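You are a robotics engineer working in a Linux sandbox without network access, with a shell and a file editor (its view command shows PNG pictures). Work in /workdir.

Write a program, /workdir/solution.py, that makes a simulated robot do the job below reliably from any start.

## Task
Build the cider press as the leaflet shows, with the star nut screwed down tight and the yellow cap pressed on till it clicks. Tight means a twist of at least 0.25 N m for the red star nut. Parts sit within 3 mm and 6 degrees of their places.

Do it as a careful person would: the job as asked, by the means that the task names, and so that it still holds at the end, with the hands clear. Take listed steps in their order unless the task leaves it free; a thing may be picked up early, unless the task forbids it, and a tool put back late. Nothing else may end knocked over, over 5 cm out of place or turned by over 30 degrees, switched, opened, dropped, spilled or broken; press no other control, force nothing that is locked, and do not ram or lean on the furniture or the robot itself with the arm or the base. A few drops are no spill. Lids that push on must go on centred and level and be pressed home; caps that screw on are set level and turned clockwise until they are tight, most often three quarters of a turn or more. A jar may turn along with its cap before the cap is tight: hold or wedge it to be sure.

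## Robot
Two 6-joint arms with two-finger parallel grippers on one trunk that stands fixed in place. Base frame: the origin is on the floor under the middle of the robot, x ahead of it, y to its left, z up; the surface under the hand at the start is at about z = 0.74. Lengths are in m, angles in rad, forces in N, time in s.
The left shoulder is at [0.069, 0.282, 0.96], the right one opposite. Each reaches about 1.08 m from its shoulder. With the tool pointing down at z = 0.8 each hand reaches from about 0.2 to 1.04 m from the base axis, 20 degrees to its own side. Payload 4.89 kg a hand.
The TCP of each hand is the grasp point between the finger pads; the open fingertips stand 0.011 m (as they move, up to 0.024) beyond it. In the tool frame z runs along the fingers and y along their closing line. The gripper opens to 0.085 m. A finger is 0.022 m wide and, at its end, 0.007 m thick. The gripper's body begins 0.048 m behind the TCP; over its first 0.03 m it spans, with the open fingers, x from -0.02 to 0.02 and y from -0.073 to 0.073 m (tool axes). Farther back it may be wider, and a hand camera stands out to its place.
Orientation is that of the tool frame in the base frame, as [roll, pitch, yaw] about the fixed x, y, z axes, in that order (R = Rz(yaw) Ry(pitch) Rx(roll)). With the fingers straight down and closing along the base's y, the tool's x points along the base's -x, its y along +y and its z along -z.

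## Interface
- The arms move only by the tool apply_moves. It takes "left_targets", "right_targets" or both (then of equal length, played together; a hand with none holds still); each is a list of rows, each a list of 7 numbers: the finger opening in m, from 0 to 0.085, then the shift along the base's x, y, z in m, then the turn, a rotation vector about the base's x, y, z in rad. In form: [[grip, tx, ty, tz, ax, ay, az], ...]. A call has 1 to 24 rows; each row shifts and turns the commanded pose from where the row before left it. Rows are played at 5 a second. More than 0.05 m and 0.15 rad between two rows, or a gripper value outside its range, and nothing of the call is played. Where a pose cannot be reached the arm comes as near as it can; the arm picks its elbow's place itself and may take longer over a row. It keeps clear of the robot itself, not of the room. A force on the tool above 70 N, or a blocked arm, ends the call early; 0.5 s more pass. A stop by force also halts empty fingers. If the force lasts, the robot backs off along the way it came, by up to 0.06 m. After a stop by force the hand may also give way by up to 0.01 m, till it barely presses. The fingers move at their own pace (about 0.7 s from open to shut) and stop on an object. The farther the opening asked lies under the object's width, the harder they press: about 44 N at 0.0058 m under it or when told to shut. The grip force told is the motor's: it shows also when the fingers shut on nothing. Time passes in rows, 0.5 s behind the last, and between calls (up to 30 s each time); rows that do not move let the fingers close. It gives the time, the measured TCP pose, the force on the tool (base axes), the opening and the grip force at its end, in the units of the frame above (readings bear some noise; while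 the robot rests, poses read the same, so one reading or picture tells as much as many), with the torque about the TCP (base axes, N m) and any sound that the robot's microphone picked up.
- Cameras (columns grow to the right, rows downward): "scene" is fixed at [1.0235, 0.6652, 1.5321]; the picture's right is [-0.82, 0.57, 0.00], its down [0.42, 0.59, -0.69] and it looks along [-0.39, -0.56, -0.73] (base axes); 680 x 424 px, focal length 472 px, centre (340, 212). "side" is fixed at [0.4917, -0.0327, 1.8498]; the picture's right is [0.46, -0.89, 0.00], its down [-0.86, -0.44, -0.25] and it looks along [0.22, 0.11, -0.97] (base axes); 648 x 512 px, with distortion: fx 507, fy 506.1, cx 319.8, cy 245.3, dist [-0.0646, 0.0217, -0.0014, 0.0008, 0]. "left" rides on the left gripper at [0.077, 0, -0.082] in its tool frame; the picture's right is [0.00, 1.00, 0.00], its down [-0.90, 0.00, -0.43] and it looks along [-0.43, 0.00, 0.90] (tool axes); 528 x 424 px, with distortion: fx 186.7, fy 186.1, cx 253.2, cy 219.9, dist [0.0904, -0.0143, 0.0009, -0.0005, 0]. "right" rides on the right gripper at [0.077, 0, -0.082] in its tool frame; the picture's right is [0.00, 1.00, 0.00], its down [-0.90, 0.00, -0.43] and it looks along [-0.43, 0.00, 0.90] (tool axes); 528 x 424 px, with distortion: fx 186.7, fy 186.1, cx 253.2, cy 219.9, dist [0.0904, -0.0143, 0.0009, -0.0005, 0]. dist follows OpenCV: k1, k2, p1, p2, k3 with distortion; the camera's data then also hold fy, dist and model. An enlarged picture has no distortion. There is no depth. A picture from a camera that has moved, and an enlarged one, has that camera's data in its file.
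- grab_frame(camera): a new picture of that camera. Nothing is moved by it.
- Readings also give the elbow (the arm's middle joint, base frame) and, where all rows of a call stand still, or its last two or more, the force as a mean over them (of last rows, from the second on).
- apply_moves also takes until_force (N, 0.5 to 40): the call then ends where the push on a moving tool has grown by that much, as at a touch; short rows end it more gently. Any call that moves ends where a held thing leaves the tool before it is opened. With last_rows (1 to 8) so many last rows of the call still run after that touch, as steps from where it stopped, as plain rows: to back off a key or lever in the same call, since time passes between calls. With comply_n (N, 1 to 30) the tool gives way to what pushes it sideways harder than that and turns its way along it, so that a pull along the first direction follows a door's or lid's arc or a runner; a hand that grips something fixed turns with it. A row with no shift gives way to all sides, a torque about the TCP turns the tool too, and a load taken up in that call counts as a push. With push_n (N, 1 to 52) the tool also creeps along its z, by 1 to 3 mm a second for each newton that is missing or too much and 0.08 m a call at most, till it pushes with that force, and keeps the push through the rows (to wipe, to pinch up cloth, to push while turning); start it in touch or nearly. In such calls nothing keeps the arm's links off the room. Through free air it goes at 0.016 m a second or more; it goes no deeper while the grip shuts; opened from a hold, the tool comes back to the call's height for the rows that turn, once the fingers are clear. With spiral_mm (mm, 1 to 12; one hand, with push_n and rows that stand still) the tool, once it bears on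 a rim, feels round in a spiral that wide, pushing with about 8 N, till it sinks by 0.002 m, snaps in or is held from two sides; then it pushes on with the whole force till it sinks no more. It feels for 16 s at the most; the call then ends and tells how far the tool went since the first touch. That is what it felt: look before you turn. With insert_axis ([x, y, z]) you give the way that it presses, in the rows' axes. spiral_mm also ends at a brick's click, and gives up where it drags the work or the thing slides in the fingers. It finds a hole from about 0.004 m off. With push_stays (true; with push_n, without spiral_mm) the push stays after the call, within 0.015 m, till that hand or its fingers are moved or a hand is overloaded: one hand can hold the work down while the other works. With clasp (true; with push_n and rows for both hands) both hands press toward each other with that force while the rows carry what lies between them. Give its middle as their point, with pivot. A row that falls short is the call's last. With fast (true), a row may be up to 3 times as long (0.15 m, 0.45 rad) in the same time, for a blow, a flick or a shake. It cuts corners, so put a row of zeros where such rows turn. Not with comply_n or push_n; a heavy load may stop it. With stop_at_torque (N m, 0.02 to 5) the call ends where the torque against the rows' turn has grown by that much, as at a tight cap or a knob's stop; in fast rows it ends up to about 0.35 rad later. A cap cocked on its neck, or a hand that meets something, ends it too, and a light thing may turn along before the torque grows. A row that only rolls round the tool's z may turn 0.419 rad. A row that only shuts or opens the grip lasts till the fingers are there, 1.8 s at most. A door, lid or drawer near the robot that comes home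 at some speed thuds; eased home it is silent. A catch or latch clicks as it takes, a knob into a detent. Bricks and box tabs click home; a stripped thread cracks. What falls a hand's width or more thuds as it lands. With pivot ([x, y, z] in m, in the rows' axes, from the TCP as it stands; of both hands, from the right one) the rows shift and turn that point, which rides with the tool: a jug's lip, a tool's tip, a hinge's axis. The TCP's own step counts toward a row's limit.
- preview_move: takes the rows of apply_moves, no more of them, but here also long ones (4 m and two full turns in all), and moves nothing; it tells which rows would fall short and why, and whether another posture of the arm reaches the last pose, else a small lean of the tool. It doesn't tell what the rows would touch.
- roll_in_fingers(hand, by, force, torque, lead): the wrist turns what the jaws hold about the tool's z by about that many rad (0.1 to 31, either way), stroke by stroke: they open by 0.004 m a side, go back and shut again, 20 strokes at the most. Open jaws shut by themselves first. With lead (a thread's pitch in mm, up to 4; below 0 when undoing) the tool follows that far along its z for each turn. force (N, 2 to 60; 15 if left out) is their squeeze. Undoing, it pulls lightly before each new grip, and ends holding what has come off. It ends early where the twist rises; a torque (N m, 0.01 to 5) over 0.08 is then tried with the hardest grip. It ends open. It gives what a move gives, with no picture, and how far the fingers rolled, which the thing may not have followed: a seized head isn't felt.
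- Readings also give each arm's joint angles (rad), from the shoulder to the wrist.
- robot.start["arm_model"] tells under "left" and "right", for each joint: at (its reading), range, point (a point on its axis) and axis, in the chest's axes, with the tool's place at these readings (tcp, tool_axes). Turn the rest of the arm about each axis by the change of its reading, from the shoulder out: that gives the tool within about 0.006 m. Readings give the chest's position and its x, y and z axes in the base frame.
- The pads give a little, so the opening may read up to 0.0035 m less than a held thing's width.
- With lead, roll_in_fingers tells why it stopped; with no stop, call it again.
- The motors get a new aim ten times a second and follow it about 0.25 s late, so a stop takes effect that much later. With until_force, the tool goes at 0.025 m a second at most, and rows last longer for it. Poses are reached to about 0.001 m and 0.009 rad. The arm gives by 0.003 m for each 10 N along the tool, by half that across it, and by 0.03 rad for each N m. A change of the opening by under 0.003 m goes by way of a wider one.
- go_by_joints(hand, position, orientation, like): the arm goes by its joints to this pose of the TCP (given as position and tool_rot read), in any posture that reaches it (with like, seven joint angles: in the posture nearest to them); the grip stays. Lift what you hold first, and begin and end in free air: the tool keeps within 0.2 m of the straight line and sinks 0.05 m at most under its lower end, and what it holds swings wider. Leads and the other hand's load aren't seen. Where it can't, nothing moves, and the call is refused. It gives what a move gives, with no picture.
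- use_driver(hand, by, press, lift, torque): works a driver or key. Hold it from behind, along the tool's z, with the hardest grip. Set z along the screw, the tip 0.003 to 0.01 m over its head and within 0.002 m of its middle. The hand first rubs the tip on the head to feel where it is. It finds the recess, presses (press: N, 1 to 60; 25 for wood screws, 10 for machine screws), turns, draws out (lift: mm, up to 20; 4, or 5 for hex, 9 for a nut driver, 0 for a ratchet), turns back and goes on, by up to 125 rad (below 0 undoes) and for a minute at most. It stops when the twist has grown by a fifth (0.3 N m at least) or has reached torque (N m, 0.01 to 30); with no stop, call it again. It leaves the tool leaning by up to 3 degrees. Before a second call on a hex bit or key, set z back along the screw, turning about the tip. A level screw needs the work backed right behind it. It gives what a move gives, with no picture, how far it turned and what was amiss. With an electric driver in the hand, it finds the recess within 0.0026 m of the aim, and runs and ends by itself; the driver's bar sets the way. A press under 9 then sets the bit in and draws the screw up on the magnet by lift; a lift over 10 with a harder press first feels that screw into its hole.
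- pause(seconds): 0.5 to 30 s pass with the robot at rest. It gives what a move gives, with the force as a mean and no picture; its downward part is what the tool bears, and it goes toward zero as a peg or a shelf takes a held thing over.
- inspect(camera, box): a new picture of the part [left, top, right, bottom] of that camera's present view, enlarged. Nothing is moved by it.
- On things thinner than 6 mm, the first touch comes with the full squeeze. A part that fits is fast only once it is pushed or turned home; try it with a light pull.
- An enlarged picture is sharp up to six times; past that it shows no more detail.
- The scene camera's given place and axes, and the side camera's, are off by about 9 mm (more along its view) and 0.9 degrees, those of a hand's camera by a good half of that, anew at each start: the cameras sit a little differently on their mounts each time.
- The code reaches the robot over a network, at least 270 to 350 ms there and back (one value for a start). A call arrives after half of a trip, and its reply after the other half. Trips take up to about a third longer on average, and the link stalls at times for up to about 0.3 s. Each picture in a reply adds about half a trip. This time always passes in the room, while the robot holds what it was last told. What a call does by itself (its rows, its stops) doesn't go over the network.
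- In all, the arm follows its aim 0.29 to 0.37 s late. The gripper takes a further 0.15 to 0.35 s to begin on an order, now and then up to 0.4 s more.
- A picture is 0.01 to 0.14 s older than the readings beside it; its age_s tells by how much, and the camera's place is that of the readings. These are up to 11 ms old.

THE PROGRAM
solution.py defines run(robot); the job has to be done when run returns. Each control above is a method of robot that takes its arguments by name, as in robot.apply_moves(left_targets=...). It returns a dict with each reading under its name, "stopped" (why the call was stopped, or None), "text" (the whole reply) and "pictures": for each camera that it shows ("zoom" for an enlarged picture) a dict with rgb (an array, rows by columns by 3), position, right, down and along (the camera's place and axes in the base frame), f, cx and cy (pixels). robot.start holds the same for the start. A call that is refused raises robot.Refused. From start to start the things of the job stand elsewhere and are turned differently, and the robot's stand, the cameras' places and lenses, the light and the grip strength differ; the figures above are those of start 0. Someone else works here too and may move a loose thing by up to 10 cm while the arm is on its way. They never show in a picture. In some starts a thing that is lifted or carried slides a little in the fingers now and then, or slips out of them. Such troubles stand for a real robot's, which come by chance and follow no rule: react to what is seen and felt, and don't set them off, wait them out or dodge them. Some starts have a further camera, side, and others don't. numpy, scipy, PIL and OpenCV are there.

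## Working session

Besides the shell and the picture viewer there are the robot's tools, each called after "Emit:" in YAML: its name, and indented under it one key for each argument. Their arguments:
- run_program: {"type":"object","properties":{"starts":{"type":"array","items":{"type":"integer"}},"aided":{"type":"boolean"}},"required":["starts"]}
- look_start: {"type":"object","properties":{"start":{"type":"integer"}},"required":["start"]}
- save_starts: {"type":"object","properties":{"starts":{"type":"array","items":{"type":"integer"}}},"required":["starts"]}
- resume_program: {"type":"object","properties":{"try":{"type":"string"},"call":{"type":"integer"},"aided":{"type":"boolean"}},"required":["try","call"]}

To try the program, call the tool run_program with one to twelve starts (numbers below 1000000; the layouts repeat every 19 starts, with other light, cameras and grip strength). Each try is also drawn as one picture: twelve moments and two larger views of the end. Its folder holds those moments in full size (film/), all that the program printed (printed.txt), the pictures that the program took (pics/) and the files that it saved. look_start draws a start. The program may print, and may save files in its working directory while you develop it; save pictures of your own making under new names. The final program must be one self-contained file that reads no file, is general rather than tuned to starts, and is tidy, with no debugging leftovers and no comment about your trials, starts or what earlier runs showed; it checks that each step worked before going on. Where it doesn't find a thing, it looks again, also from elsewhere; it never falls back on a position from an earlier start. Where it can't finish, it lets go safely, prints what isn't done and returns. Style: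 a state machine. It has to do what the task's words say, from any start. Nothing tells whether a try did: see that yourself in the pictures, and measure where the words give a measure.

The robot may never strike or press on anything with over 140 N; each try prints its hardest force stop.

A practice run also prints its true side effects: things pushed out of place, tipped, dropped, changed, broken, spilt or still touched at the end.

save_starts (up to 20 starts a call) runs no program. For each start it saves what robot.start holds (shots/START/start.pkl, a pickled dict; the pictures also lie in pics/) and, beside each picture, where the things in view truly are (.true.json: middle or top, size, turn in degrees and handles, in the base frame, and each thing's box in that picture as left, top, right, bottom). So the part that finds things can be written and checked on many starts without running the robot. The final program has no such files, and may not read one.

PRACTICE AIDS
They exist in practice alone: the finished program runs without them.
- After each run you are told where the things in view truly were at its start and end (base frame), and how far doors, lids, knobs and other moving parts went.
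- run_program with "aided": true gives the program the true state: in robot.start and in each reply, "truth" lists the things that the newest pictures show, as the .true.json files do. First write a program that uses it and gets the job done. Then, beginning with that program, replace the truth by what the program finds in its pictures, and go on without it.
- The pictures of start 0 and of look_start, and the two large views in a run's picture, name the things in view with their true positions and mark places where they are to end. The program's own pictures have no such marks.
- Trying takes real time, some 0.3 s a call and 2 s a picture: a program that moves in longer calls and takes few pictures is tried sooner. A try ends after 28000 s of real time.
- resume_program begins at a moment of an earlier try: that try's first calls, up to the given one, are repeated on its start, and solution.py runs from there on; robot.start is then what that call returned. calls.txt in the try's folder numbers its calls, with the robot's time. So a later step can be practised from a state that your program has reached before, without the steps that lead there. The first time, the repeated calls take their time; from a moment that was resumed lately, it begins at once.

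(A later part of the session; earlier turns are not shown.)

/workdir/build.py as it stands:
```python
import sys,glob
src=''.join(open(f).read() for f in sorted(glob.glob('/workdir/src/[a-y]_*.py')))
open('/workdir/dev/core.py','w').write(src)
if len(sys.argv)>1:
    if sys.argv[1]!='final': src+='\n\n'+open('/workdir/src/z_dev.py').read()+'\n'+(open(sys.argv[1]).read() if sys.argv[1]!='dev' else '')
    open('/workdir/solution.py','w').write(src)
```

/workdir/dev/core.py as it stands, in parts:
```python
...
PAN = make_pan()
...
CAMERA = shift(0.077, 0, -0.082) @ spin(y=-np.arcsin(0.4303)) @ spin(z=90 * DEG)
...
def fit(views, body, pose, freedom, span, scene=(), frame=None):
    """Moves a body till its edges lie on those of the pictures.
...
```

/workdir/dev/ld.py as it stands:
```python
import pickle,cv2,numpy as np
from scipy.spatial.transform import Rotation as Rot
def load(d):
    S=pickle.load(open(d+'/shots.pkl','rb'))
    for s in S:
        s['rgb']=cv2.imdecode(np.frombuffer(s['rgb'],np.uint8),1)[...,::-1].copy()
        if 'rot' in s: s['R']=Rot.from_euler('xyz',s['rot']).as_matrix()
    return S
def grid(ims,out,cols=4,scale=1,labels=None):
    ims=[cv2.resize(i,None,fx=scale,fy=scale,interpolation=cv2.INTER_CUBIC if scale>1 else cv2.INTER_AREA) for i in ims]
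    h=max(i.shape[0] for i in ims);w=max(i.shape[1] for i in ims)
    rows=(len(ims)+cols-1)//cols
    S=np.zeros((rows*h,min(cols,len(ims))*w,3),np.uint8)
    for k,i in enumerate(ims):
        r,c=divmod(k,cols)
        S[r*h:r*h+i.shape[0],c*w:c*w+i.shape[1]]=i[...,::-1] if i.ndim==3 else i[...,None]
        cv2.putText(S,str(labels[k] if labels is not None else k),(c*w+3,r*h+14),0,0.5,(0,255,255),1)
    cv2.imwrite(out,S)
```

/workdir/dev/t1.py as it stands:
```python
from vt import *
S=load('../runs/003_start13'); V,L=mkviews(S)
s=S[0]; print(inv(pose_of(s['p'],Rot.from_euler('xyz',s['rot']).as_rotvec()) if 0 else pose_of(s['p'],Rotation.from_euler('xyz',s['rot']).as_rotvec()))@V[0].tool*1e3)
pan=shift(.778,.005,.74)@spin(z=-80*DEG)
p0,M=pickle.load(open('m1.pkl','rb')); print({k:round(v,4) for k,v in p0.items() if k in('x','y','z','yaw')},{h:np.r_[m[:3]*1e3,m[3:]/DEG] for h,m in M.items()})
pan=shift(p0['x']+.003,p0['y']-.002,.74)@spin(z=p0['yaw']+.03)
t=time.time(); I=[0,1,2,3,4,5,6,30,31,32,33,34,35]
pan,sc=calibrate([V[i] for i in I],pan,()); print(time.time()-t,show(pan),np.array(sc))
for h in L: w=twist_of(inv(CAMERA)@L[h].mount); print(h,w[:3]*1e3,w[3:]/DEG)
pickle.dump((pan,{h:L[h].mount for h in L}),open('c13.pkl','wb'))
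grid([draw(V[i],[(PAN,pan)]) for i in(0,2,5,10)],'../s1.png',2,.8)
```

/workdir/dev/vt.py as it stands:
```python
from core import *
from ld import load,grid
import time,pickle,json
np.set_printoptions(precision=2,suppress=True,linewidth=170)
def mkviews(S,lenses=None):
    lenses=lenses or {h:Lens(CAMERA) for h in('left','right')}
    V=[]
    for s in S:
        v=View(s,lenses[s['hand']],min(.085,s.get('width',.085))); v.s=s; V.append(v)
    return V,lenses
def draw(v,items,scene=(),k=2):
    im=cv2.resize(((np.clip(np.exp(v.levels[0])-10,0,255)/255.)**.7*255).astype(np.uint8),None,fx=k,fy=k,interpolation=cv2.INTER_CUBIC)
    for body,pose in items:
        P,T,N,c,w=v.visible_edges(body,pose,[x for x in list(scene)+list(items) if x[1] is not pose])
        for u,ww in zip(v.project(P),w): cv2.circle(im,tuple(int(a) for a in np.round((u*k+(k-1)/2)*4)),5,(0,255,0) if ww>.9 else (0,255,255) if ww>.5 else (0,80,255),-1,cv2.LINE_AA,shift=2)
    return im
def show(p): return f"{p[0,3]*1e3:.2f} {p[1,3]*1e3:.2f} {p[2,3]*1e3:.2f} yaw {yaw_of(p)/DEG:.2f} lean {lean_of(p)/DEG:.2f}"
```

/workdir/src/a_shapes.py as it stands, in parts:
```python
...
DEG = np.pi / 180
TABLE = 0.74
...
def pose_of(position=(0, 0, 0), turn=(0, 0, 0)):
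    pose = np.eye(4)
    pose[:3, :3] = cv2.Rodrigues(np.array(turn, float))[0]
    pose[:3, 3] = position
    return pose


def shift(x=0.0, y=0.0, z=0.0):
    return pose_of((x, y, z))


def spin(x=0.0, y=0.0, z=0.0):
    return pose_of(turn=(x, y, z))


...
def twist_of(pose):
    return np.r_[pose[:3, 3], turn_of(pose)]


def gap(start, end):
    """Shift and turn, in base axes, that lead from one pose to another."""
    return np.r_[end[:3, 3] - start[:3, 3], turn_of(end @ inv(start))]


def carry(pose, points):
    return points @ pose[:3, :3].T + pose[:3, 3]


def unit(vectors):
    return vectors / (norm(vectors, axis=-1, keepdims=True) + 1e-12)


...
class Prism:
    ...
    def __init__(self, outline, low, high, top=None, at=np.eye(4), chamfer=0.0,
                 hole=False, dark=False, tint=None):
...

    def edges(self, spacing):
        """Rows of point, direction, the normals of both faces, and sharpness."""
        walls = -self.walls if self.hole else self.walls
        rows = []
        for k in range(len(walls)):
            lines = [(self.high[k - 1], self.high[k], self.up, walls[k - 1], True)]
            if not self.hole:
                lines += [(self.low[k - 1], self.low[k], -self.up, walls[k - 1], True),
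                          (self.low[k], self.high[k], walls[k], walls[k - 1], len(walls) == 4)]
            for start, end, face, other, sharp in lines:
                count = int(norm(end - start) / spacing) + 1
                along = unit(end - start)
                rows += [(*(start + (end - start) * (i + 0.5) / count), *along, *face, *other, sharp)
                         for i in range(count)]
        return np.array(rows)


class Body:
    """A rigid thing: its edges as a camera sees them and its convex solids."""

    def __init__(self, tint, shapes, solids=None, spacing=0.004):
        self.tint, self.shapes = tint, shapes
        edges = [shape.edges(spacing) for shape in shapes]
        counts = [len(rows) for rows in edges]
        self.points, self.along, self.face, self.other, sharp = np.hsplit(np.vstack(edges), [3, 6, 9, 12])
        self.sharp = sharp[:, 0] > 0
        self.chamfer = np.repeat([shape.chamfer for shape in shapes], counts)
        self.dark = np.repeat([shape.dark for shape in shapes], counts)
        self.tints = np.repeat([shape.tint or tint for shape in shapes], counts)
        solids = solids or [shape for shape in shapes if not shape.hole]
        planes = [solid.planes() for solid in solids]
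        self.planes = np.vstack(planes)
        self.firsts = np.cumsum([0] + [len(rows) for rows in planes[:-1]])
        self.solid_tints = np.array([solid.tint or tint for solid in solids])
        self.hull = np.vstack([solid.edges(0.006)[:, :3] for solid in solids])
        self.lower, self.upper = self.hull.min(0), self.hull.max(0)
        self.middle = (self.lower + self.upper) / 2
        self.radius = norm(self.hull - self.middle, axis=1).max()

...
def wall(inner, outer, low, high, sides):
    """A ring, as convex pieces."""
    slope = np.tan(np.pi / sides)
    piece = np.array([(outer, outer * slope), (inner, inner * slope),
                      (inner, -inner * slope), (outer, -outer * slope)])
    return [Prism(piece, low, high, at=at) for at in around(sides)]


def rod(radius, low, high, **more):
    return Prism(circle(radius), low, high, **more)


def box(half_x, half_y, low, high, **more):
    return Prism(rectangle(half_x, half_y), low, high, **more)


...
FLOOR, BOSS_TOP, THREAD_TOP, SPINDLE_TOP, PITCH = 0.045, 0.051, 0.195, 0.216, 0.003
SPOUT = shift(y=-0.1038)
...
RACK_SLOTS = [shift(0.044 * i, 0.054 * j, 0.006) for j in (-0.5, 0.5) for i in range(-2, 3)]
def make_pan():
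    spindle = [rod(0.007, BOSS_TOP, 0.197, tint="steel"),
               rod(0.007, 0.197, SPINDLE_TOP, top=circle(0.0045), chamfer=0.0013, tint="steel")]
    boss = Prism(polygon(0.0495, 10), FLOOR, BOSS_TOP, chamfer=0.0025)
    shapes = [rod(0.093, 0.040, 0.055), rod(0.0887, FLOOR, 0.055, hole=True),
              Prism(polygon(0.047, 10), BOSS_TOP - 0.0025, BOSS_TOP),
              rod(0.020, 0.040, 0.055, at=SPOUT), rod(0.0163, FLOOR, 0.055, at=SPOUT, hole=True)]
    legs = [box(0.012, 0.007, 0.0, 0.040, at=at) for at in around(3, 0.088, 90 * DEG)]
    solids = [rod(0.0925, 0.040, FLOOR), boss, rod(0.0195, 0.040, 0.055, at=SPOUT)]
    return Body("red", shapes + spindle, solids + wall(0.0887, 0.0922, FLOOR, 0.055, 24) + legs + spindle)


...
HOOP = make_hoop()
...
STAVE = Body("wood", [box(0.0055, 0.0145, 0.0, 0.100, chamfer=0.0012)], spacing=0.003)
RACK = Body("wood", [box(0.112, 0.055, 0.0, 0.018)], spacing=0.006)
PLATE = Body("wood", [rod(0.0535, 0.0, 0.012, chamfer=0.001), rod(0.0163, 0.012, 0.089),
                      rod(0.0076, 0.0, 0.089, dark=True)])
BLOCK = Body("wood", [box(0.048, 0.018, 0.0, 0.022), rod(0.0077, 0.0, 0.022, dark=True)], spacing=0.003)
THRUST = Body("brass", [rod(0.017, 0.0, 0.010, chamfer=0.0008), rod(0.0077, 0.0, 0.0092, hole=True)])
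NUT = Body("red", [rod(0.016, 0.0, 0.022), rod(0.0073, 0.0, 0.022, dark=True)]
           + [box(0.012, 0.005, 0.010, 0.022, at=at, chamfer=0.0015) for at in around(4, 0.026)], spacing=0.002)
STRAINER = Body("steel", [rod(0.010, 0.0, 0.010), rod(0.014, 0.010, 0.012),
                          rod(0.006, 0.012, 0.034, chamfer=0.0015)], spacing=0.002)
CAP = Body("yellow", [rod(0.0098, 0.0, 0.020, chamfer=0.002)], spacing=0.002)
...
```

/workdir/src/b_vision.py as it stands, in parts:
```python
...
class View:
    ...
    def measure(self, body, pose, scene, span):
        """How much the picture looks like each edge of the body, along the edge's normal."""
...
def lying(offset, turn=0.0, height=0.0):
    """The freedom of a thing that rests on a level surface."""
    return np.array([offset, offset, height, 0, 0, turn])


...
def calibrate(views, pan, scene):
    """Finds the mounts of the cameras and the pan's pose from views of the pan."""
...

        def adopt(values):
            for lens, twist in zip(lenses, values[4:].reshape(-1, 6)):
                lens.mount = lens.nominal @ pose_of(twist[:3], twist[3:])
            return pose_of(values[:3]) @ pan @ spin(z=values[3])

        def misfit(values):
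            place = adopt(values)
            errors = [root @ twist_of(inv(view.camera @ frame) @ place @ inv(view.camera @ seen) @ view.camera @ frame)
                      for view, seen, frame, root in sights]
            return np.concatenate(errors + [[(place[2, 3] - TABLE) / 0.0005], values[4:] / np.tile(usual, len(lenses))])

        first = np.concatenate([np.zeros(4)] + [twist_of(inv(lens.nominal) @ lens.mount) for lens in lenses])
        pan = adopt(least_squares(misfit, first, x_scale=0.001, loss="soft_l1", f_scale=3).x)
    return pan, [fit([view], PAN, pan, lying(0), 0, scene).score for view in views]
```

View /workdir/s1.png

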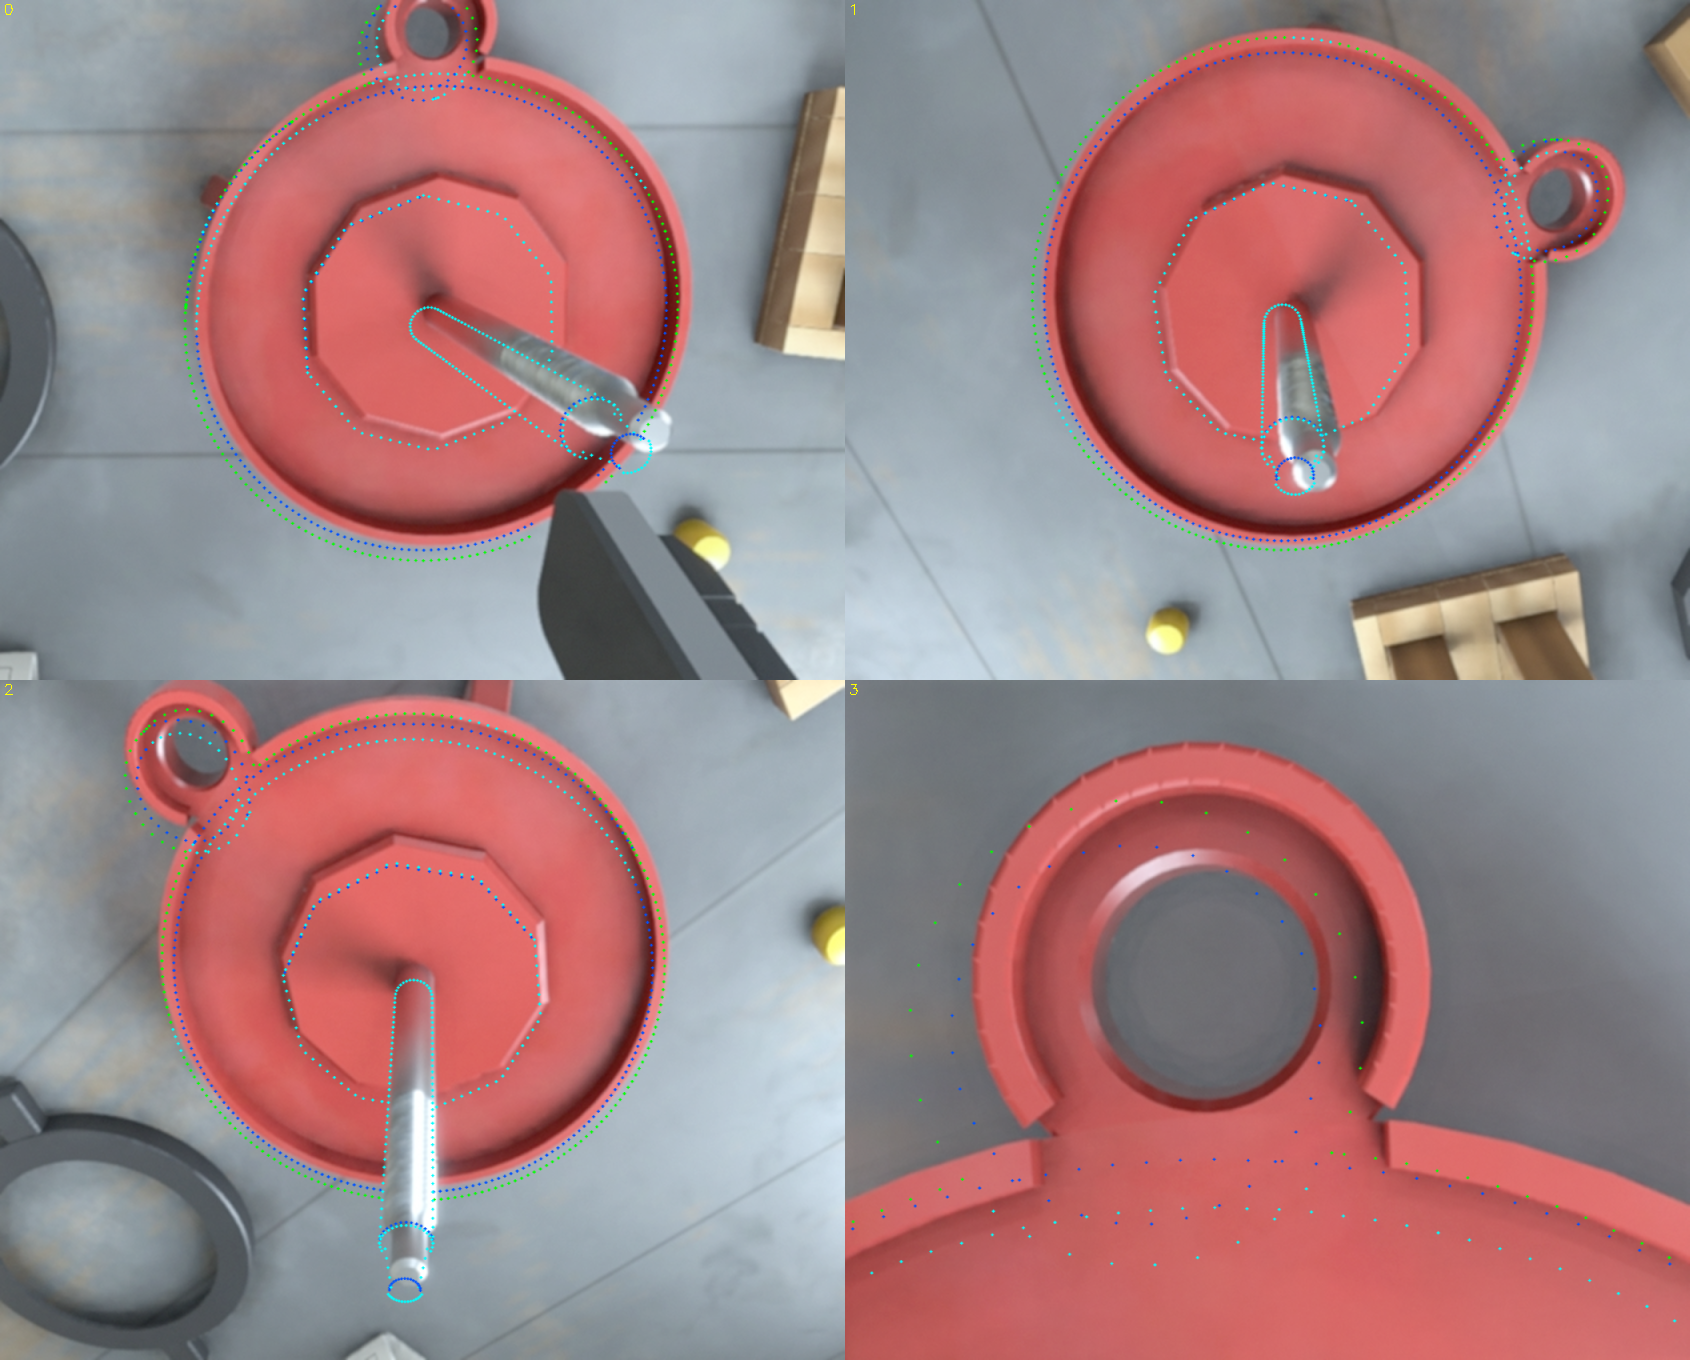

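```bash
cd /workdir/dev && cat > t2.py <<'EOF'
from vt import *
S=load('../runs/003_start13'); V,L=mkviews(S)
p0,M=pickle.load(open('m1.pkl','rb'))
for h in L: L[h].mount=CAMERA@pose_of(M[h][:3],M[h][3:])
true=shift(p0['x'],p0['y'],.74)@spin(z=p0['yaw']); print(show(true))
pan=shift(p0['x']+.003,p0['y']-.002,.74)@spin(z=p0['yaw']+.03)
for i in(0,1,5,30):
    t=time.time(); f=fit([V[i]],PAN,true,lying(0),0); print(i,'at truth',f.score,f.seen,time.time()-t)
    t=time.time(); f=fit([V[i]],PAN,pan,lying(.005,.1),.012); print(show(f.pose),f.score,f.seen,time.time()-t)
    t=time.time(); f=fit([V[i]],PAN,pan,np.r_[.012,.012,.012,.024,.024,.1],.012); print(show(f.pose),f.score,f.seen,time.time()-t)
e=V[0].measure(PAN,true,(),.001); print(e.response[e.weights>.9].mean(0),e.response[e.weights<.4].mean(0),e.response[abs(e.weights-.6)<.01].mean(0))
EOF
python3 t2.py
```

```text
775.74 2.36 740.00 yaw -87.56 lean 0.00
0 at truth 0.7874752192980056 706 0.14939212799072266
775.89 2.46 740.00 yaw -87.65 lean 0.00 0.7905333881159449 705 0.22371482849121094
775.79 2.65 739.56 yaw -87.59 lean 0.34 0.8073916139902925 708 0.22324419021606445
1 at truth 0.7236773664238205 703 0.07573199272155762
775.93 2.55 740.00 yaw -87.58 lean 0.00 0.7488511548347786 707 0.21781206130981445
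776.14 2.56 739.31 yaw -87.32 lean 0.11 0.7553052310635898 707 0.20316576957702637
5 at truth 0.6622032282204625 780 0.09664440155029297
775.58 2.26 740.00 yaw -87.48 lean 0.00 0.6782284937688672 780 0.3033335208892822
775.63 2.03 739.48 yaw -87.52 lean 0.20 0.6901857132087447 779 0.22853922843933105
30 at truth 0.40280298943578435 733 0.07083320617675781
776.81 3.53 740.00 yaw -87.70 lean 0.00 0.6927072258388065 737 0.20145320892333984
776.60 3.37 739.91 yaw -87.77 lean 0.40 0.732312701089849 735 0.20257091522216797
[0.01 0.02 0.05 0.13 0.29 0.42 0.4  0.26 0.12 0.05 0.07 0.15 0.29 0.45 0.59 0.65 0.59 0.46 0.29 0.16 0.07 0.03 0.01 0.01 0.   0.   0.   0.   0.   0.   0.  ] [0.06 0.11 0.16 0.21 0.26 0.33 0.39 0.35 0.27 0.17 0.12 0.16 0.38 0.84 1.39 1.7  1.51 0.96 0.47 0.31 0.28 0.28 0.32 0.34 0.41 0.55 0.63 0.6  0.5  0.37 0.2 ] [0.06 0.11 0.15 0.2  0.25 0.29 0.28 0.25 0.21 0.2  0.24 0.33 0.48 0.64 0.72 0.65 0.51 0.48 0.44 0.38 0.3  0.27 0.24 0.22 0.22 0.21 0.19 0.17 0.15 0.12 0.07]
```

```bash
cd /workdir && python3 - <<'EOF'
import re
p='src/b_vision.py'; s=open(p).read()
s=s.replace('''        def adopt(values):
            for lens, twist in zip(lenses, values[4:].reshape(-1, 6)):
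                lens.mount = lens.nominal @ pose_of(twist[:3], twist[3:])
''','''        first = np.array([twist_of(inv(lens.nominal) @ lens.mount) for lens in lenses])

        def adopt(values):
            for lens, twist in zip(lenses, first + values[4:].reshape(-1, 6)):
                lens.mount = lens.nominal @ pose_of(twist[:3], twist[3:])
''')
s=s.replace('''            return np.concatenate(errors + [[(place[2, 3] - TABLE) / 0.0005], values[4:] / np.tile(usual, len(lenses))])

        first = np.concatenate([np.zeros(4)] + [twist_of(inv(lens.nominal) @ lens.mount) for lens in lenses])
        pan = adopt(least_squares(misfit, first, x_scale=0.001, loss="soft_l1", f_scale=3).x)
''','''            return np.concatenate([*errors, [(place[2, 3] - TABLE) / 0.0005],
                                   *(first + values[4:].reshape(-1, 6)) / usual])

        pan = adopt(least_squares(misfit, np.zeros(4 + first.size), x_scale=0.01, loss="soft_l1", f_scale=3).x)
''')
open(p,'w').write(s)
p='src/a_shapes.py'; s=open(p).read()
s=s.replace('''        self.tint, self.shapes = tint, shapes
        edges = [shape.edges(spacing) for shape in shapes]
''','''        edges = [shape.edges(spacing) for shape in shapes]
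        for k, cover in itertools.product(range(len(shapes)), [*shapes, *gaps]):
            if cover is not shapes[k] and (cover in gaps or not (cover.hole or shapes[k].hole)):
                edges[k] = edges[k][~cover.holds(edges[k][:, :3])]
''')
s=s.replace("def __init__(self, tint, shapes, solids=None, spacing=0.004):","def __init__(self, tint, shapes, solids=None, gaps=(), spacing=0.004):")
s=s.replace('''    def edges(self, spacing):''','''    def holds(self, points):
        planes = self.planes()
        return (points @ planes[:, :3].T < planes[:, 3] + 1e-5).all(1)

    def edges(self, spacing):''')
s=s.replace('''    return Body("red", shapes + spindle, solids + wall(0.0887, 0.0922, FLOOR, 0.055, 24) + legs + spindle)''','''    return Body("red", shapes + spindle, solids + wall(0.0887, 0.0922, FLOOR, 0.055, 24) + legs + spindle,
                gaps=[box(0.019, 0.008, 0.0, 0.06, at=shift(y=-0.089))])''')
s=s.replace("rod(0.0163, FLOOR, 0.055, at=SPOUT, hole=True)]","rod(0.0163, FLOOR, 0.055, at=SPOUT, hole=True)]")
open(p,'w').write(s)
EOF
python3 build.py && cd dev && python3 t1.py
```

```text
[[1000.     -0.33    2.41    0.57]
 [   0.32 1000.      0.18    0.1 ]
 [  -2.41   -0.18 1000.      0.55]
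 [   0.      0.      0.   1000.  ]]
{'x': np.float64(0.7757), 'y': np.float64(0.0024), 'z': 0.74, 'yaw': np.float64(-1.5283)} {'left': array([ 3.99, -0.22, 12.08, -0.4 ,  0.35, -0.14]), 'right': array([-0.48,  0.64,  1.58, -0.31, -0.22,  0.53])}
9.005960464477539 775.99 2.54 740.66 yaw -87.76 lean 0.00 [0.81 0.79 0.76 0.77 0.82 0.6  0.78 0.55 0.49 0.82 0.34 0.6  0.44]
left [ 0.92  0.61 11.05] [-0.36  0.66  0.1 ]
right [ 0.07 -0.18  0.27] [-0.51 -0.33  0.59]
```

View /workdir/s1.png

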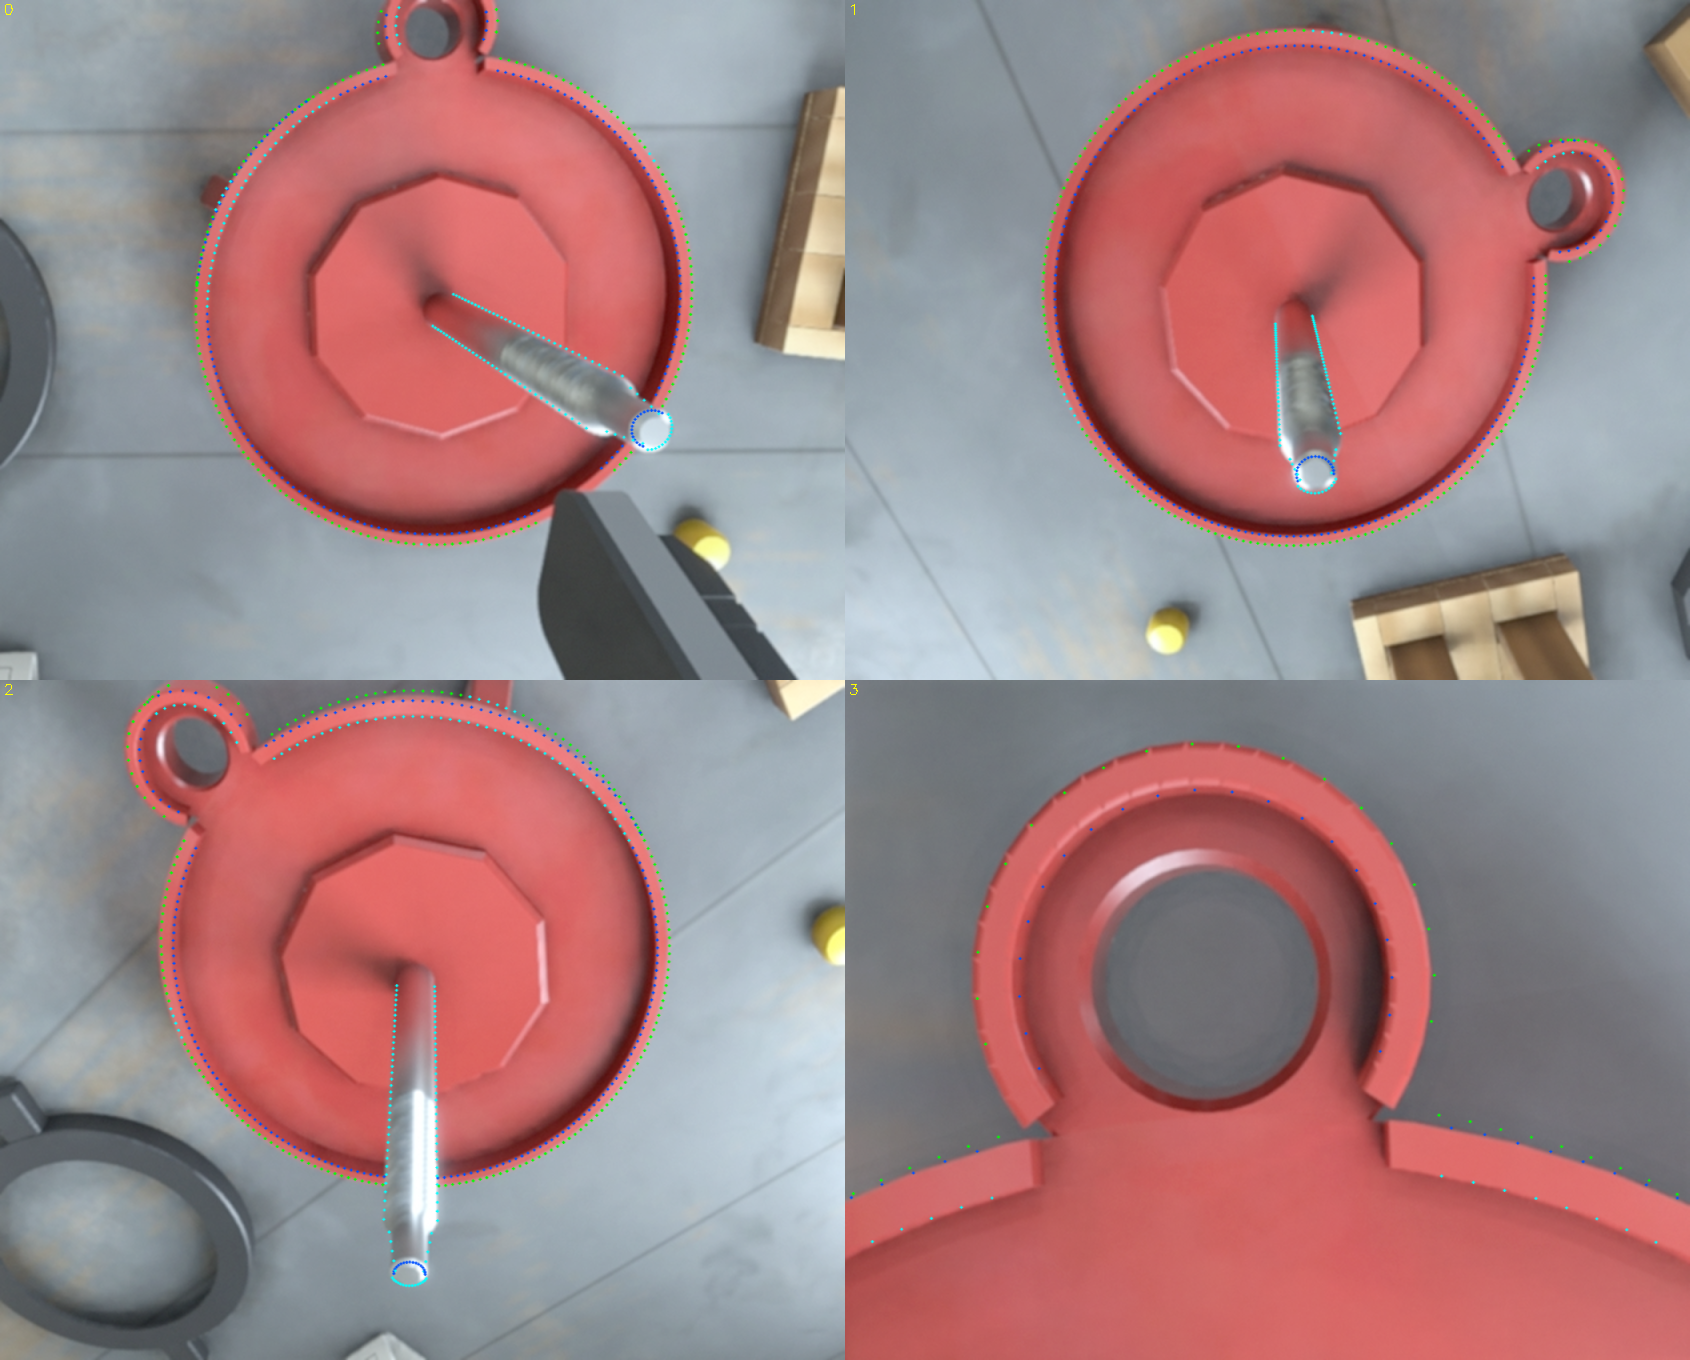

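```bash
cd /workdir && python3 - <<'EOF'
p='src/a_shapes.py'; s=open(p).read()
s=s.replace('''        edges = [shape.edges(spacing) for shape in shapes]
        for k, cover in itertools.product(range(len(shapes)), [*shapes, *gaps]):
            if cover is not shapes[k] and (cover in gaps or not (cover.hole or shapes[k].hole)):
                edges[k] = edges[k][~cover.holds(edges[k][:, :3])]
''','''        self.shapes, edges = shapes, []
        for shape in shapes:
            rows = shape.edges(spacing)
            covers = [other for other in shapes if not (other is shape or other.hole or shape.hole)]
            buried = within(covers, rows) & ~within([other for other in shapes if other.hole], rows)
            edges.append(rows[~buried & ~within(gaps, rows)])
''')
s=s.replace('''    def holds(self, points):
        planes = self.planes()
        return (points @ planes[:, :3].T < planes[:, 3] + 1e-5).all(1)

''','')
s=s.replace('''class Body:''','''def within(prisms, rows):
    inside = np.zeros(len(rows), bool)
    for planes in (prism.planes() for prism in prisms):
        inside |= (rows[:, :3] @ planes[:, :3].T < planes[:, 3] + 1e-5).all(1)
    return inside


class Body:''')
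s=s.replace("rod(0.093, 0.040, 0.055)","rod(0.093, 0.044, 0.055)").replace("rod(0.020, 0.040, 0.055, at=SPOUT)","rod(0.020, 0.044, 0.055, at=SPOUT)")
open(p,'w').write(s)
EOF
python3 build.py && cd dev && cat >> vt.py <<'EOF'
from scipy.spatial import cKDTree
def resid(items,body,span=.002,scene=lambda p:()):
    """items: (view,pose). Per shape and level: outward and upward correction of the model in mm."""
    pts=[(k,r) for k,s in enumerate(body.shapes) for r in s.edges(.001)]
    tree=cKDTree([r[:3] for k,r in pts]); G={}
    for v,pose in items:
        e=v.measure(body,pose,scene(pose),span)
        if e is None: continue
        R=e.response; o=np.arange(-15,16)[None]*e.steps[:,None]
        pk=np.zeros_like(R); pk[:,1:-1]=np.tanh(2*R[:,1:-1])*(R[:,1:-1]>=R[:,:-2])*(R[:,1:-1]>R[:,2:])
        b=np.clip((pk*np.exp(-.5*(o/span*1.3)**2)).argmax(1),1,29); i=np.arange(len(b))
        a,m,c=R[i,b-1],R[i,b],R[i,b+1]; off=o[i,b]+np.clip((c-a)/(4*m-2*a-2*c+1e-9),-.5,.5)*e.steps
        loc=carry(inv(pose),e.points); n=e.normals@pose[:3,:3]
        for j,t in enumerate(tree.query(loc)[1]):
            k,r=pts[t]; lvl='top' if r[8]>.9 else 'low' if r[8]<-.9 else 'side'
            wall=r[9:12] if lvl!='side' else unit(r[6:9]+r[9:12])
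            if m[j]>.1: G.setdefault((k,lvl,float(e.weights[j])),[]).append((n[j]@wall,n[j][2],off[j],m[j]))
    for key in sorted(G):
        g=np.array(G[key])
        if len(g)<12: continue
        x=least_squares(lambda x:np.r_[g[:,:2]@x-g[:,2]*1e3,x*[.1,.3]],[0.,0],loss='cauchy',f_scale=.3).x
        print(key,len(g),'out %.2f up %.2f'%tuple(x),'med %.2f mad %.2f resp %.2f'%(np.median(g[:,2])*1e3,np.median(abs(g[:,:2]@x-g[:,2]*1e3)),np.median(g[:,3])))
EOF
cat > t3.py <<'EOF'
from vt import *
S=load('../runs/003_start13'); V,L=mkviews(S)
pan,M=pickle.load(open('c13.pkl','rb')); pan[2,3]=.74
for h in L: L[h].mount=M[h]
I=[0,1,2,3,4,5,6,9,30,31,32,33,34,35]
pan,sc=calibrate([V[i] for i in I],pan,()); print(show(pan),np.array(sc))
for h in L: w=twist_of(inv(CAMERA)@L[h].mount); print(h,w[:3]*1e3,w[3:]/DEG)
pickle.dump((pan,{h:L[h].mount for h in L}),open('c13.pkl','wb'))
it=[(V[i],fit([V[i]],PAN,pan,np.r_[.001,.001,.001,.003,.003,.005],.002).pose) for i in I+[7,8,10,11]]
for v,p in it: print(gap(pan,p)*[1e3,1e3,1e3,57,57,57])
resid(it,PAN)
for t in S[0]['truth']: print(t['name'],t['centre'],t['yaw'],end='; ')
EOF
python3 t3.py
```

```text
776.03 2.51 739.88 yaw -87.80 lean 0.00 [0.82 0.8  0.78 0.75 0.81 0.62 0.78 0.48 0.68 0.47 0.81 0.31 0.48 0.43]
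left [ 0.89  0.43 11.88] [-0.34  0.65  0.15]
right [ 0.18 -0.35  1.04] [-0.49 -0.36  0.62]
[ 0.13 -0.12  0.05  0.05  0.12  0.02]
[-0.01 -0.04 -0.04 -0.06 -0.    0.01]
[-0.5  -0.16  0.07  0.04  0.2   0.06]
[-0.6  -0.11  0.04  0.04  0.22  0.08]
[-0.34 -0.13  0.06 -0.01  0.14  0.09]
[-0.47 -0.44  0.12 -0.15  0.1   0.05]
[-0.56 -0.17  0.05 -0.08  0.3   0.05]
[ 0.07  0.07 -0.63 -0.02  0.16  0.  ]
[ 0.28 -0.15 -0.49  0.07  0.31 -0.11]
[1.32 0.16 0.1  0.08 0.08 0.  ]
[-0.13  0.3   0.11 -0.03  0.12 -0.08]
[ 0.04  1.43  0.29 -0.04  0.07 -0.07]
[-0.04  1.02  0.15  0.01  0.01 -0.1 ]
[ 1.39  0.48  0.35 -0.02  0.12 -0.11]
[ 0.2   0.3  -0.35 -0.   -0.01 -0.  ]
[-0.31  0.31 -0.09 -0.05  0.18 -0.  ]
[-0.03 -0.1   2.05 -0.01  0.01  0.08]
[-0.45 -0.84  0.71  0.03 -0.06 -0.01]
(0, 'low', 0.6) 78 out -0.82 up -0.55 med -0.45 mad 0.08 resp 1.18
(0, 'low', 1.0) 204 out 0.07 up 7.62 med -0.40 mad 0.25 resp 0.59
(0, 'side', 1.0) 36 out 0.14 up 0.00 med 0.16 mad 0.23 resp 0.58
(0, 'top', 0.35) 288 out 0.12 up -0.40 med 0.16 mad 0.14 resp 1.07
(0, 'top', 0.6) 144 out 0.20 up -1.76 med -0.28 mad 0.14 resp 0.49
(0, 'top', 1.0) 2133 out 0.08 up -0.00 med 0.06 mad 0.11 resp 0.71
(1, 'top', 0.35) 2288 out -0.04 up -0.26 med 0.04 mad 0.07 resp 2.48
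(1, 'top', 0.6) 303 out 0.08 up -0.65 med -0.02 mad 0.09 resp 0.97
(2, 'low', 0.6) 253 out 0.05 up 2.51 med -0.28 mad 0.07 resp 1.58
(2, 'side', 0.6) 18 out -0.12 up 0.00 med -0.10 mad 0.12 resp 1.32
(2, 'top', 0.35) 252 out 0.06 up 0.09 med 0.05 mad 0.06 resp 1.58
(2, 'top', 0.6) 861 out -0.03 up 0.56 med 0.07 mad 0.15 resp 0.94
(3, 'low', 1.0) 29 out -0.24 up -8.51 med 0.39 mad 0.30 resp 0.52
(3, 'side', 1.0) 45 out 0.23 up 0.00 med 0.19 mad 0.18 resp 0.64
(3, 'top', 0.35) 49 out -0.08 up 0.09 med -0.11 mad 0.26 resp 0.93
(3, 'top', 1.0) 176 out 0.16 up 0.37 med 0.26 mad 0.15 resp 0.73
(4, 'top', 0.35) 183 out 0.05 up -0.33 med 0.11 mad 0.09 resp 1.52
(4, 'top', 0.6) 79 out 0.00 up -0.45 med -0.08 mad 0.08 resp 1.60
(5, 'low', 0.6) 192 out 0.09 up 0.52 med 0.01 mad 0.23 resp 0.76
(5, 'side', 0.6) 1145 out -0.03 up 0.00 med -0.04 mad 0.21 resp 0.98
(6, 'side', 0.35) 320 out 0.33 up -0.93 med 0.42 mad 0.33 resp 1.14
(6, 'side', 0.6) 144 out 0.04 up 0.21 med 0.13 mad 0.33 resp 1.23
(6, 'top', 0.6) 136 out -0.16 up 0.40 med -0.02 mad 0.18 resp 1.11
cider press pan [0.765, 0.002, 0.848] -87.0; slotted foot ring [0.575, 0.224, 0.748] 37.0; oak stave [0.742, 0.361, 0.796] -96.0; oak stave [0.737, 0.317, 0.796] -96.0; oak stave [0.733, 0.273, 0.796] -96.0; oak stave [0.728, 0.229, 0.796] -96.0; oak stave [0.723, 0.186, 0.796] -96.0; oak stave [0.796, 0.355, 0.796] -96.0; oak stave [0.791, 0.311, 0.796] -96.0; oak stave [0.786, 0.267, 0.796] -96.0; oak stave [0.781, 0.223, 0.796] -96.0; oak stave [0.776, 0.18, 0.796] -96.0; top hoop [0.796, -0.226, 0.748] -22.0; pressing plate [0.814, -0.441, 0.785] 92.0; pressure block [0.584, 0.0, 0.751] -67.0; thrust ring [0.549, -0.158, 0.745] -135.0; 
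```

```bash
cd /workdir && sed -i 's/rod(0.093, 0.044, 0.055)/rod(0.093, 0.049, 0.055)/; s/rod(0.020, 0.044, 0.055, at=SPOUT)/rod(0.0201, 0.040, 0.055, at=SPOUT)/; s/BOSS_TOP - 0.0025, BOSS_TOP)/BOSS_TOP - 0.0001, BOSS_TOP)/' src/a_shapes.py && python3 build.py && cd dev && cat > t4.py <<'EOF'
from vt import *
import sys
S=load('../runs/003_start13'); V,L=mkviews(S)
pan,M=pickle.load(open('c13.pkl','rb'))
for h in L: L[h].mount=M[h]
def at(x,y,a): return shift(x,y,.74)@spin(z=a*DEG)
def bk(i,u,v,z):
    c=V[i].camera; d=c[:3,:3]@np.r_[(np.array([u,v])-V[i].centre)/V[i].focal,1]; p=c[:3,3]+d*(z+.74-c[2,3])/d[2]; return p[:2]
T=dict(HOOP=(at(.796,-.226,-22),[12,13,14]),PLATE=(at(.814,-.441,0),[15,16,17]),BLOCK=(at(.584,0,-67),[27,28,29]),THRUST=(at(.549,-.158,0),[24,25,26]),
 FOOT=(at(.575,.224,37),[36,37,38]),RACK=(at(.7593,.2702,-96),[39,40,41]),CAP=(at(*bk(42,236,172,.02),0),[42,43,44]),NUT=(at(*bk(21,358,280,.022),25),[21,22,23]),STRAINER=(at(*bk(18,407,145,.012),0),[18,19,20]))
ims=[];out={}
for n,(p,I) in T.items():
    b=globals()[n]
    sc=(lambda p:[(STAVE,p@s) for s in RACK_SLOTS]) if n=='RACK' else (lambda p:())
    f=fit([V[i] for i in I],b,p,lying(.004,.1 if n in('HOOP','BLOCK','FOOT','RACK','NUT') else 0),.008,sc(p)); out[n]=f.pose
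    F=[fit([V[i]],b,f.pose,lying(.001,.005,.0003),.003,sc(f.pose)) for i in I]
    print(n,show(f.pose),round(f.score,2),[round(x.score,2) for x in F],[np.round(gap(f.pose,x.pose)[:2]*1e3,1).tolist() for x in F])
    resid([(V[i],x.pose) for i,x in zip(I,F)],b,scene=sc)
    ims.append(draw(V[I[1]],[(b,F[1].pose)]+list(sc(F[1].pose))))
pickle.dump(out,open('p13.pkl','wb'))
grid(ims,'../s1.png',3,.6)
EOF
python3 t4.py
```

```text
HOOP 794.66 -226.06 740.00 yaw -22.76 lean 0.00 0.6 [np.float64(0.62), np.float64(0.66), np.float64(0.61)] [[0.4, -0.3], [0.1, -0.1], [0.0, 0.2]]
(0, 'low', 1.0) 36 out 0.24 up 2.05 med -0.35 mad 0.12 resp 0.98
(0, 'top', 0.35) 38 out 0.23 up 0.24 med 0.07 mad 0.24 resp 0.75
(0, 'top', 1.0) 312 out 0.04 up -0.71 med -0.21 mad 0.19 resp 0.63
(1, 'top', 0.35) 306 out -0.33 up 0.81 med -0.54 mad 0.19 resp 1.28
(1, 'top', 1.0) 76 out -0.18 up -0.27 med -0.20 mad 0.06 resp 0.60
(2, 'top', 0.35) 17 out -0.35 up -0.94 med -0.13 mad 0.32 resp 0.73
(2, 'top', 1.0) 39 out -0.12 up -0.93 med -0.27 mad 0.20 resp 0.90
(3, 'top', 0.35) 19 out -0.08 up 1.51 med -0.46 mad 0.13 resp 1.06
(3, 'top', 1.0) 31 out -0.21 up -1.11 med -0.25 mad 0.25 resp 0.54
PLATE 812.95 -441.16 740.00 yaw 0.00 lean 0.00 0.69 [np.float64(0.78), np.float64(0.79), np.float64(0.74)] [[-0.0, 0.0], [-0.1, -0.0], [0.2, -0.1]]
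(0, 'low', 1.0) 93 out 0.28 up 0.46 med 0.23 mad 0.06 resp 0.70
(0, 'side', 1.0) 24 out 1.35 up 0.00 med 1.35 mad 0.05 resp 0.81
(0, 'top', 0.35) 104 out 0.82 up 0.41 med 0.73 mad 0.06 resp 1.88
(0, 'top', 1.0) 257 out 0.39 up 0.28 med 0.44 mad 0.07 resp 0.75
(1, 'side', 0.6) 111 out 0.64 up 0.00 med 0.63 mad 0.13 resp 0.46
(1, 'top', 0.35) 42 out 0.22 up -0.06 med 0.23 mad 0.06 resp 0.63
(1, 'top', 0.6) 30 out 0.13 up -0.86 med -0.09 mad 0.12 resp 0.51
(1, 'top', 1.0) 24 out 0.82 up -0.65 med 0.30 mad 0.05 resp 0.72
(2, 'top', 1.0) 96 out 0.03 up -0.30 med 0.03 mad 0.05 resp 1.65
BLOCK 583.29 0.63 740.00 yaw -66.68 lean 0.00 0.88 [np.float64(0.94), np.float64(0.9), np.float64(0.9)] [[-0.0, -0.0], [-0.1, -0.0], [0.3, -0.1]]
(0, 'low', 1.0) 110 out 0.27 up 1.32 med 0.04 mad 0.05 resp 0.69
(0, 'side', 1.0) 48 out -0.38 up 0.00 med -0.36 mad 0.09 resp 0.69
(0, 'top', 0.35) 111 out -0.05 up -0.53 med 0.00 mad 0.09 resp 1.99
(0, 'top', 1.0) 159 out 0.12 up -0.32 med -0.02 mad 0.05 resp 0.83
(1, 'top', 1.0) 96 out -0.03 up 0.05 med -0.02 mad 0.09 resp 1.77
THRUST 548.52 -157.79 740.00 yaw 0.00 lean 0.00 0.68 [np.float64(0.73), np.float64(0.74), np.float64(0.82)] [[-0.0, 0.1], [-0.3, 0.2], [0.4, -0.1]]
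(0, 'low', 1.0) 39 out -0.17 up -0.35 med -0.04 mad 0.13 resp 0.66
(0, 'side', 1.0) 18 out 0.64 up 0.00 med 0.62 mad 0.17 resp 0.89
(0, 'top', 0.35) 39 out -0.28 up -1.26 med 0.36 mad 0.20 resp 1.65
(0, 'top', 1.0) 57 out 0.05 up -0.02 med 0.04 mad 0.04 resp 0.92
(1, 'top', 0.35) 51 out 0.23 up -0.24 med 0.30 mad 0.05 resp 3.26
(1, 'top', 0.6) 45 out 0.20 up -0.36 med 0.11 mad 0.03 resp 2.34
FOOT 575.12 223.79 740.00 yaw 36.43 lean 0.00 0.56 [np.float64(0.79), np.float64(0.84), np.float64(0.74)] [[0.2, 0.0], [-0.7, -0.3], [1.1, 0.5]]
(0, 'low', 1.0) 17 out 1.55 up 0.01 med 1.56 mad 0.47 resp 0.32
(0, 'top', 0.35) 22 out 0.34 up -0.26 med 0.43 mad 0.38 resp 0.40
(0, 'top', 1.0) 175 out 0.08 up -0.06 med 0.04 mad 0.05 resp 0.55
(1, 'top', 0.35) 144 out 0.17 up 0.16 med 0.09 mad 0.06 resp 1.23
(1, 'top', 1.0) 28 out 1.47 up -6.05 med 0.12 mad 0.31 resp 0.32
(2, 'top', 1.0) 42 out 0.26 up 0.24 med 0.27 mad 0.14 resp 2.57
(3, 'top', 1.0) 42 out 0.13 up 0.12 med 0.08 mad 0.13 resp 2.20
(4, 'top', 1.0) 41 out 0.10 up 0.24 med 0.08 mad 0.04 resp 1.90
(5, 'top', 1.0) 40 out 0.11 up 0.27 med 0.09 mad 0.06 resp 1.84
(6, 'top', 1.0) 42 out 0.10 up 0.28 med 0.07 mad 0.04 resp 2.06
(7, 'top', 1.0) 42 out 0.10 up 0.23 med 0.09 mad 0.05 resp 1.83
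(8, 'top', 1.0) 42 out 0.08 up 0.05 med 0.06 mad 0.05 resp 1.51
(9, 'top', 1.0) 42 out 0.13 up 0.05 med 0.11 mad 0.07 resp 1.82
(10, 'top', 1.0) 42 out 0.28 up 0.25 med 0.24 mad 0.06 resp 2.75
(11, 'top', 1.0) 42 out 0.30 up 0.26 med 0.30 mad 0.10 resp 2.80
RACK 759.01 269.83 740.00 yaw -96.56 lean 0.00 0.61 [np.float64(0.86), np.float64(0.86), np.float64(0.81)] [[-0.2, -1.1], [0.1, 1.4], [1.7, -0.3]]
(0, 'low', 1.0) 29 out 0.23 up -0.00 med 0.23 mad 0.05 resp 0.71
(0, 'top', 0.35) 29 out -0.69 up 0.01 med -0.68 mad 0.05 resp 1.25
(0, 'top', 1.0) 170 out 0.25 up 0.11 med 0.28 mad 0.07 resp 0.77
CAP 890.61 133.95 740.00 yaw -0.00 lean 0.00 0.42 [np.float64(0.53), np.float64(0.52), np.float64(0.35)] [[0.1, 0.2], [-0.3, -0.2], [0.7, -0.2]]
(0, 'low', 1.0) 44 out -0.21 up 0.01 med -0.18 mad 0.12 resp 0.62
(0, 'side', 1.0) 66 out 1.91 up 0.00 med 1.84 mad 0.19 resp 0.58
(0, 'top', 1.0) 52 out 0.02 up -1.95 med -0.34 mad 0.18 resp 0.43
NUT 586.43 -276.70 740.00 yaw 24.42 lean 0.00 0.53 [np.float64(0.61), np.float64(0.61), np.float64(0.6)] [[0.1, 0.3], [-0.1, -0.1], [0.2, -0.1]]
(0, 'low', 1.0) 44 out 0.24 up 1.52 med -0.05 mad 0.14 resp 0.52
(0, 'side', 1.0) 34 out -0.12 up 0.00 med -0.11 mad 0.20 resp 0.42
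(0, 'top', 0.35) 48 out -0.49 up -1.03 med -0.02 mad 0.12 resp 1.11
(0, 'top', 0.6) 16 out 0.09 up -0.38 med 0.01 mad 0.11 resp 1.58
(0, 'top', 1.0) 56 out 0.10 up -0.64 med -0.10 mad 0.11 resp 0.64
(1, 'top', 1.0) 96 out 0.13 up 0.24 med 0.12 mad 0.12 resp 2.51
(2, 'low', 1.0) 31 out -2.00 up -2.94 med -1.44 mad 0.02 resp 0.65
(2, 'side', 1.0) 17 out -0.84 up 0.00 med -0.80 mad 0.16 resp 0.73
(2, 'top', 1.0) 52 out -0.26 up -1.27 med -0.68 mad 0.14 resp 0.44
(3, 'low', 1.0) 39 out -0.12 up 0.45 med -0.24 mad 0.08 resp 0.62
(3, 'side', 1.0) 18 out -0.58 up 0.00 med -0.60 mad 0.11 resp 0.59
(3, 'top', 1.0) 48 out -0.51 up -0.40 med -0.61 mad 0.14 resp 0.52
(4, 'low', 1.0) 44 out 0.07 up 0.32 med -0.00 mad 0.16 resp 0.39
(4, 'side', 1.0) 18 out -0.64 up 0.00 med -0.64 mad 0.17 resp 0.61
(4, 'top', 1.0) 40 out -0.10 up -1.27 med -0.58 mad 0.16 resp 0.55
(5, 'low', 1.0) 45 out -0.24 up 0.26 med -0.25 mad 0.14 resp 0.66
(5, 'side', 1.0) 17 out -0.97 up 0.00 med -0.92 mad 0.33 resp 0.57
(5, 'top', 1.0) 42 out -0.20 up -1.21 med -0.69 mad 0.12 resp 0.64
STRAINER 694.69 -418.84 740.00 yaw 0.00 lean 0.00 0.67 [np.float64(0.7), np.float64(0.72), np.float64(0.62)] [[0.3, -0.1], [-0.1, -0.0], [0.1, -0.1]]
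(0, 'low', 0.6) 12 out 0.21 up 0.44 med 0.06 mad 0.24 resp 1.87
(1, 'low', 0.6) 78 out 0.05 up 0.95 med -0.18 mad 0.07 resp 1.92
(1, 'side', 0.6) 12 out 0.03 up 0.00 med 0.01 mad 0.05 resp 1.66
(1, 'top', 0.35) 83 out 0.07 up -0.98 med 0.27 mad 0.07 resp 1.86
(1, 'top', 0.6) 79 out 0.06 up -0.36 med -0.02 mad 0.03 resp 1.06
(2, 'side', 0.6) 72 out 1.26 up 0.00 med 1.11 mad 0.36 resp 0.98
(2, 'top', 0.6) 49 out -0.31 up -0.99 med -0.75 mad 0.22 resp 0.86
```

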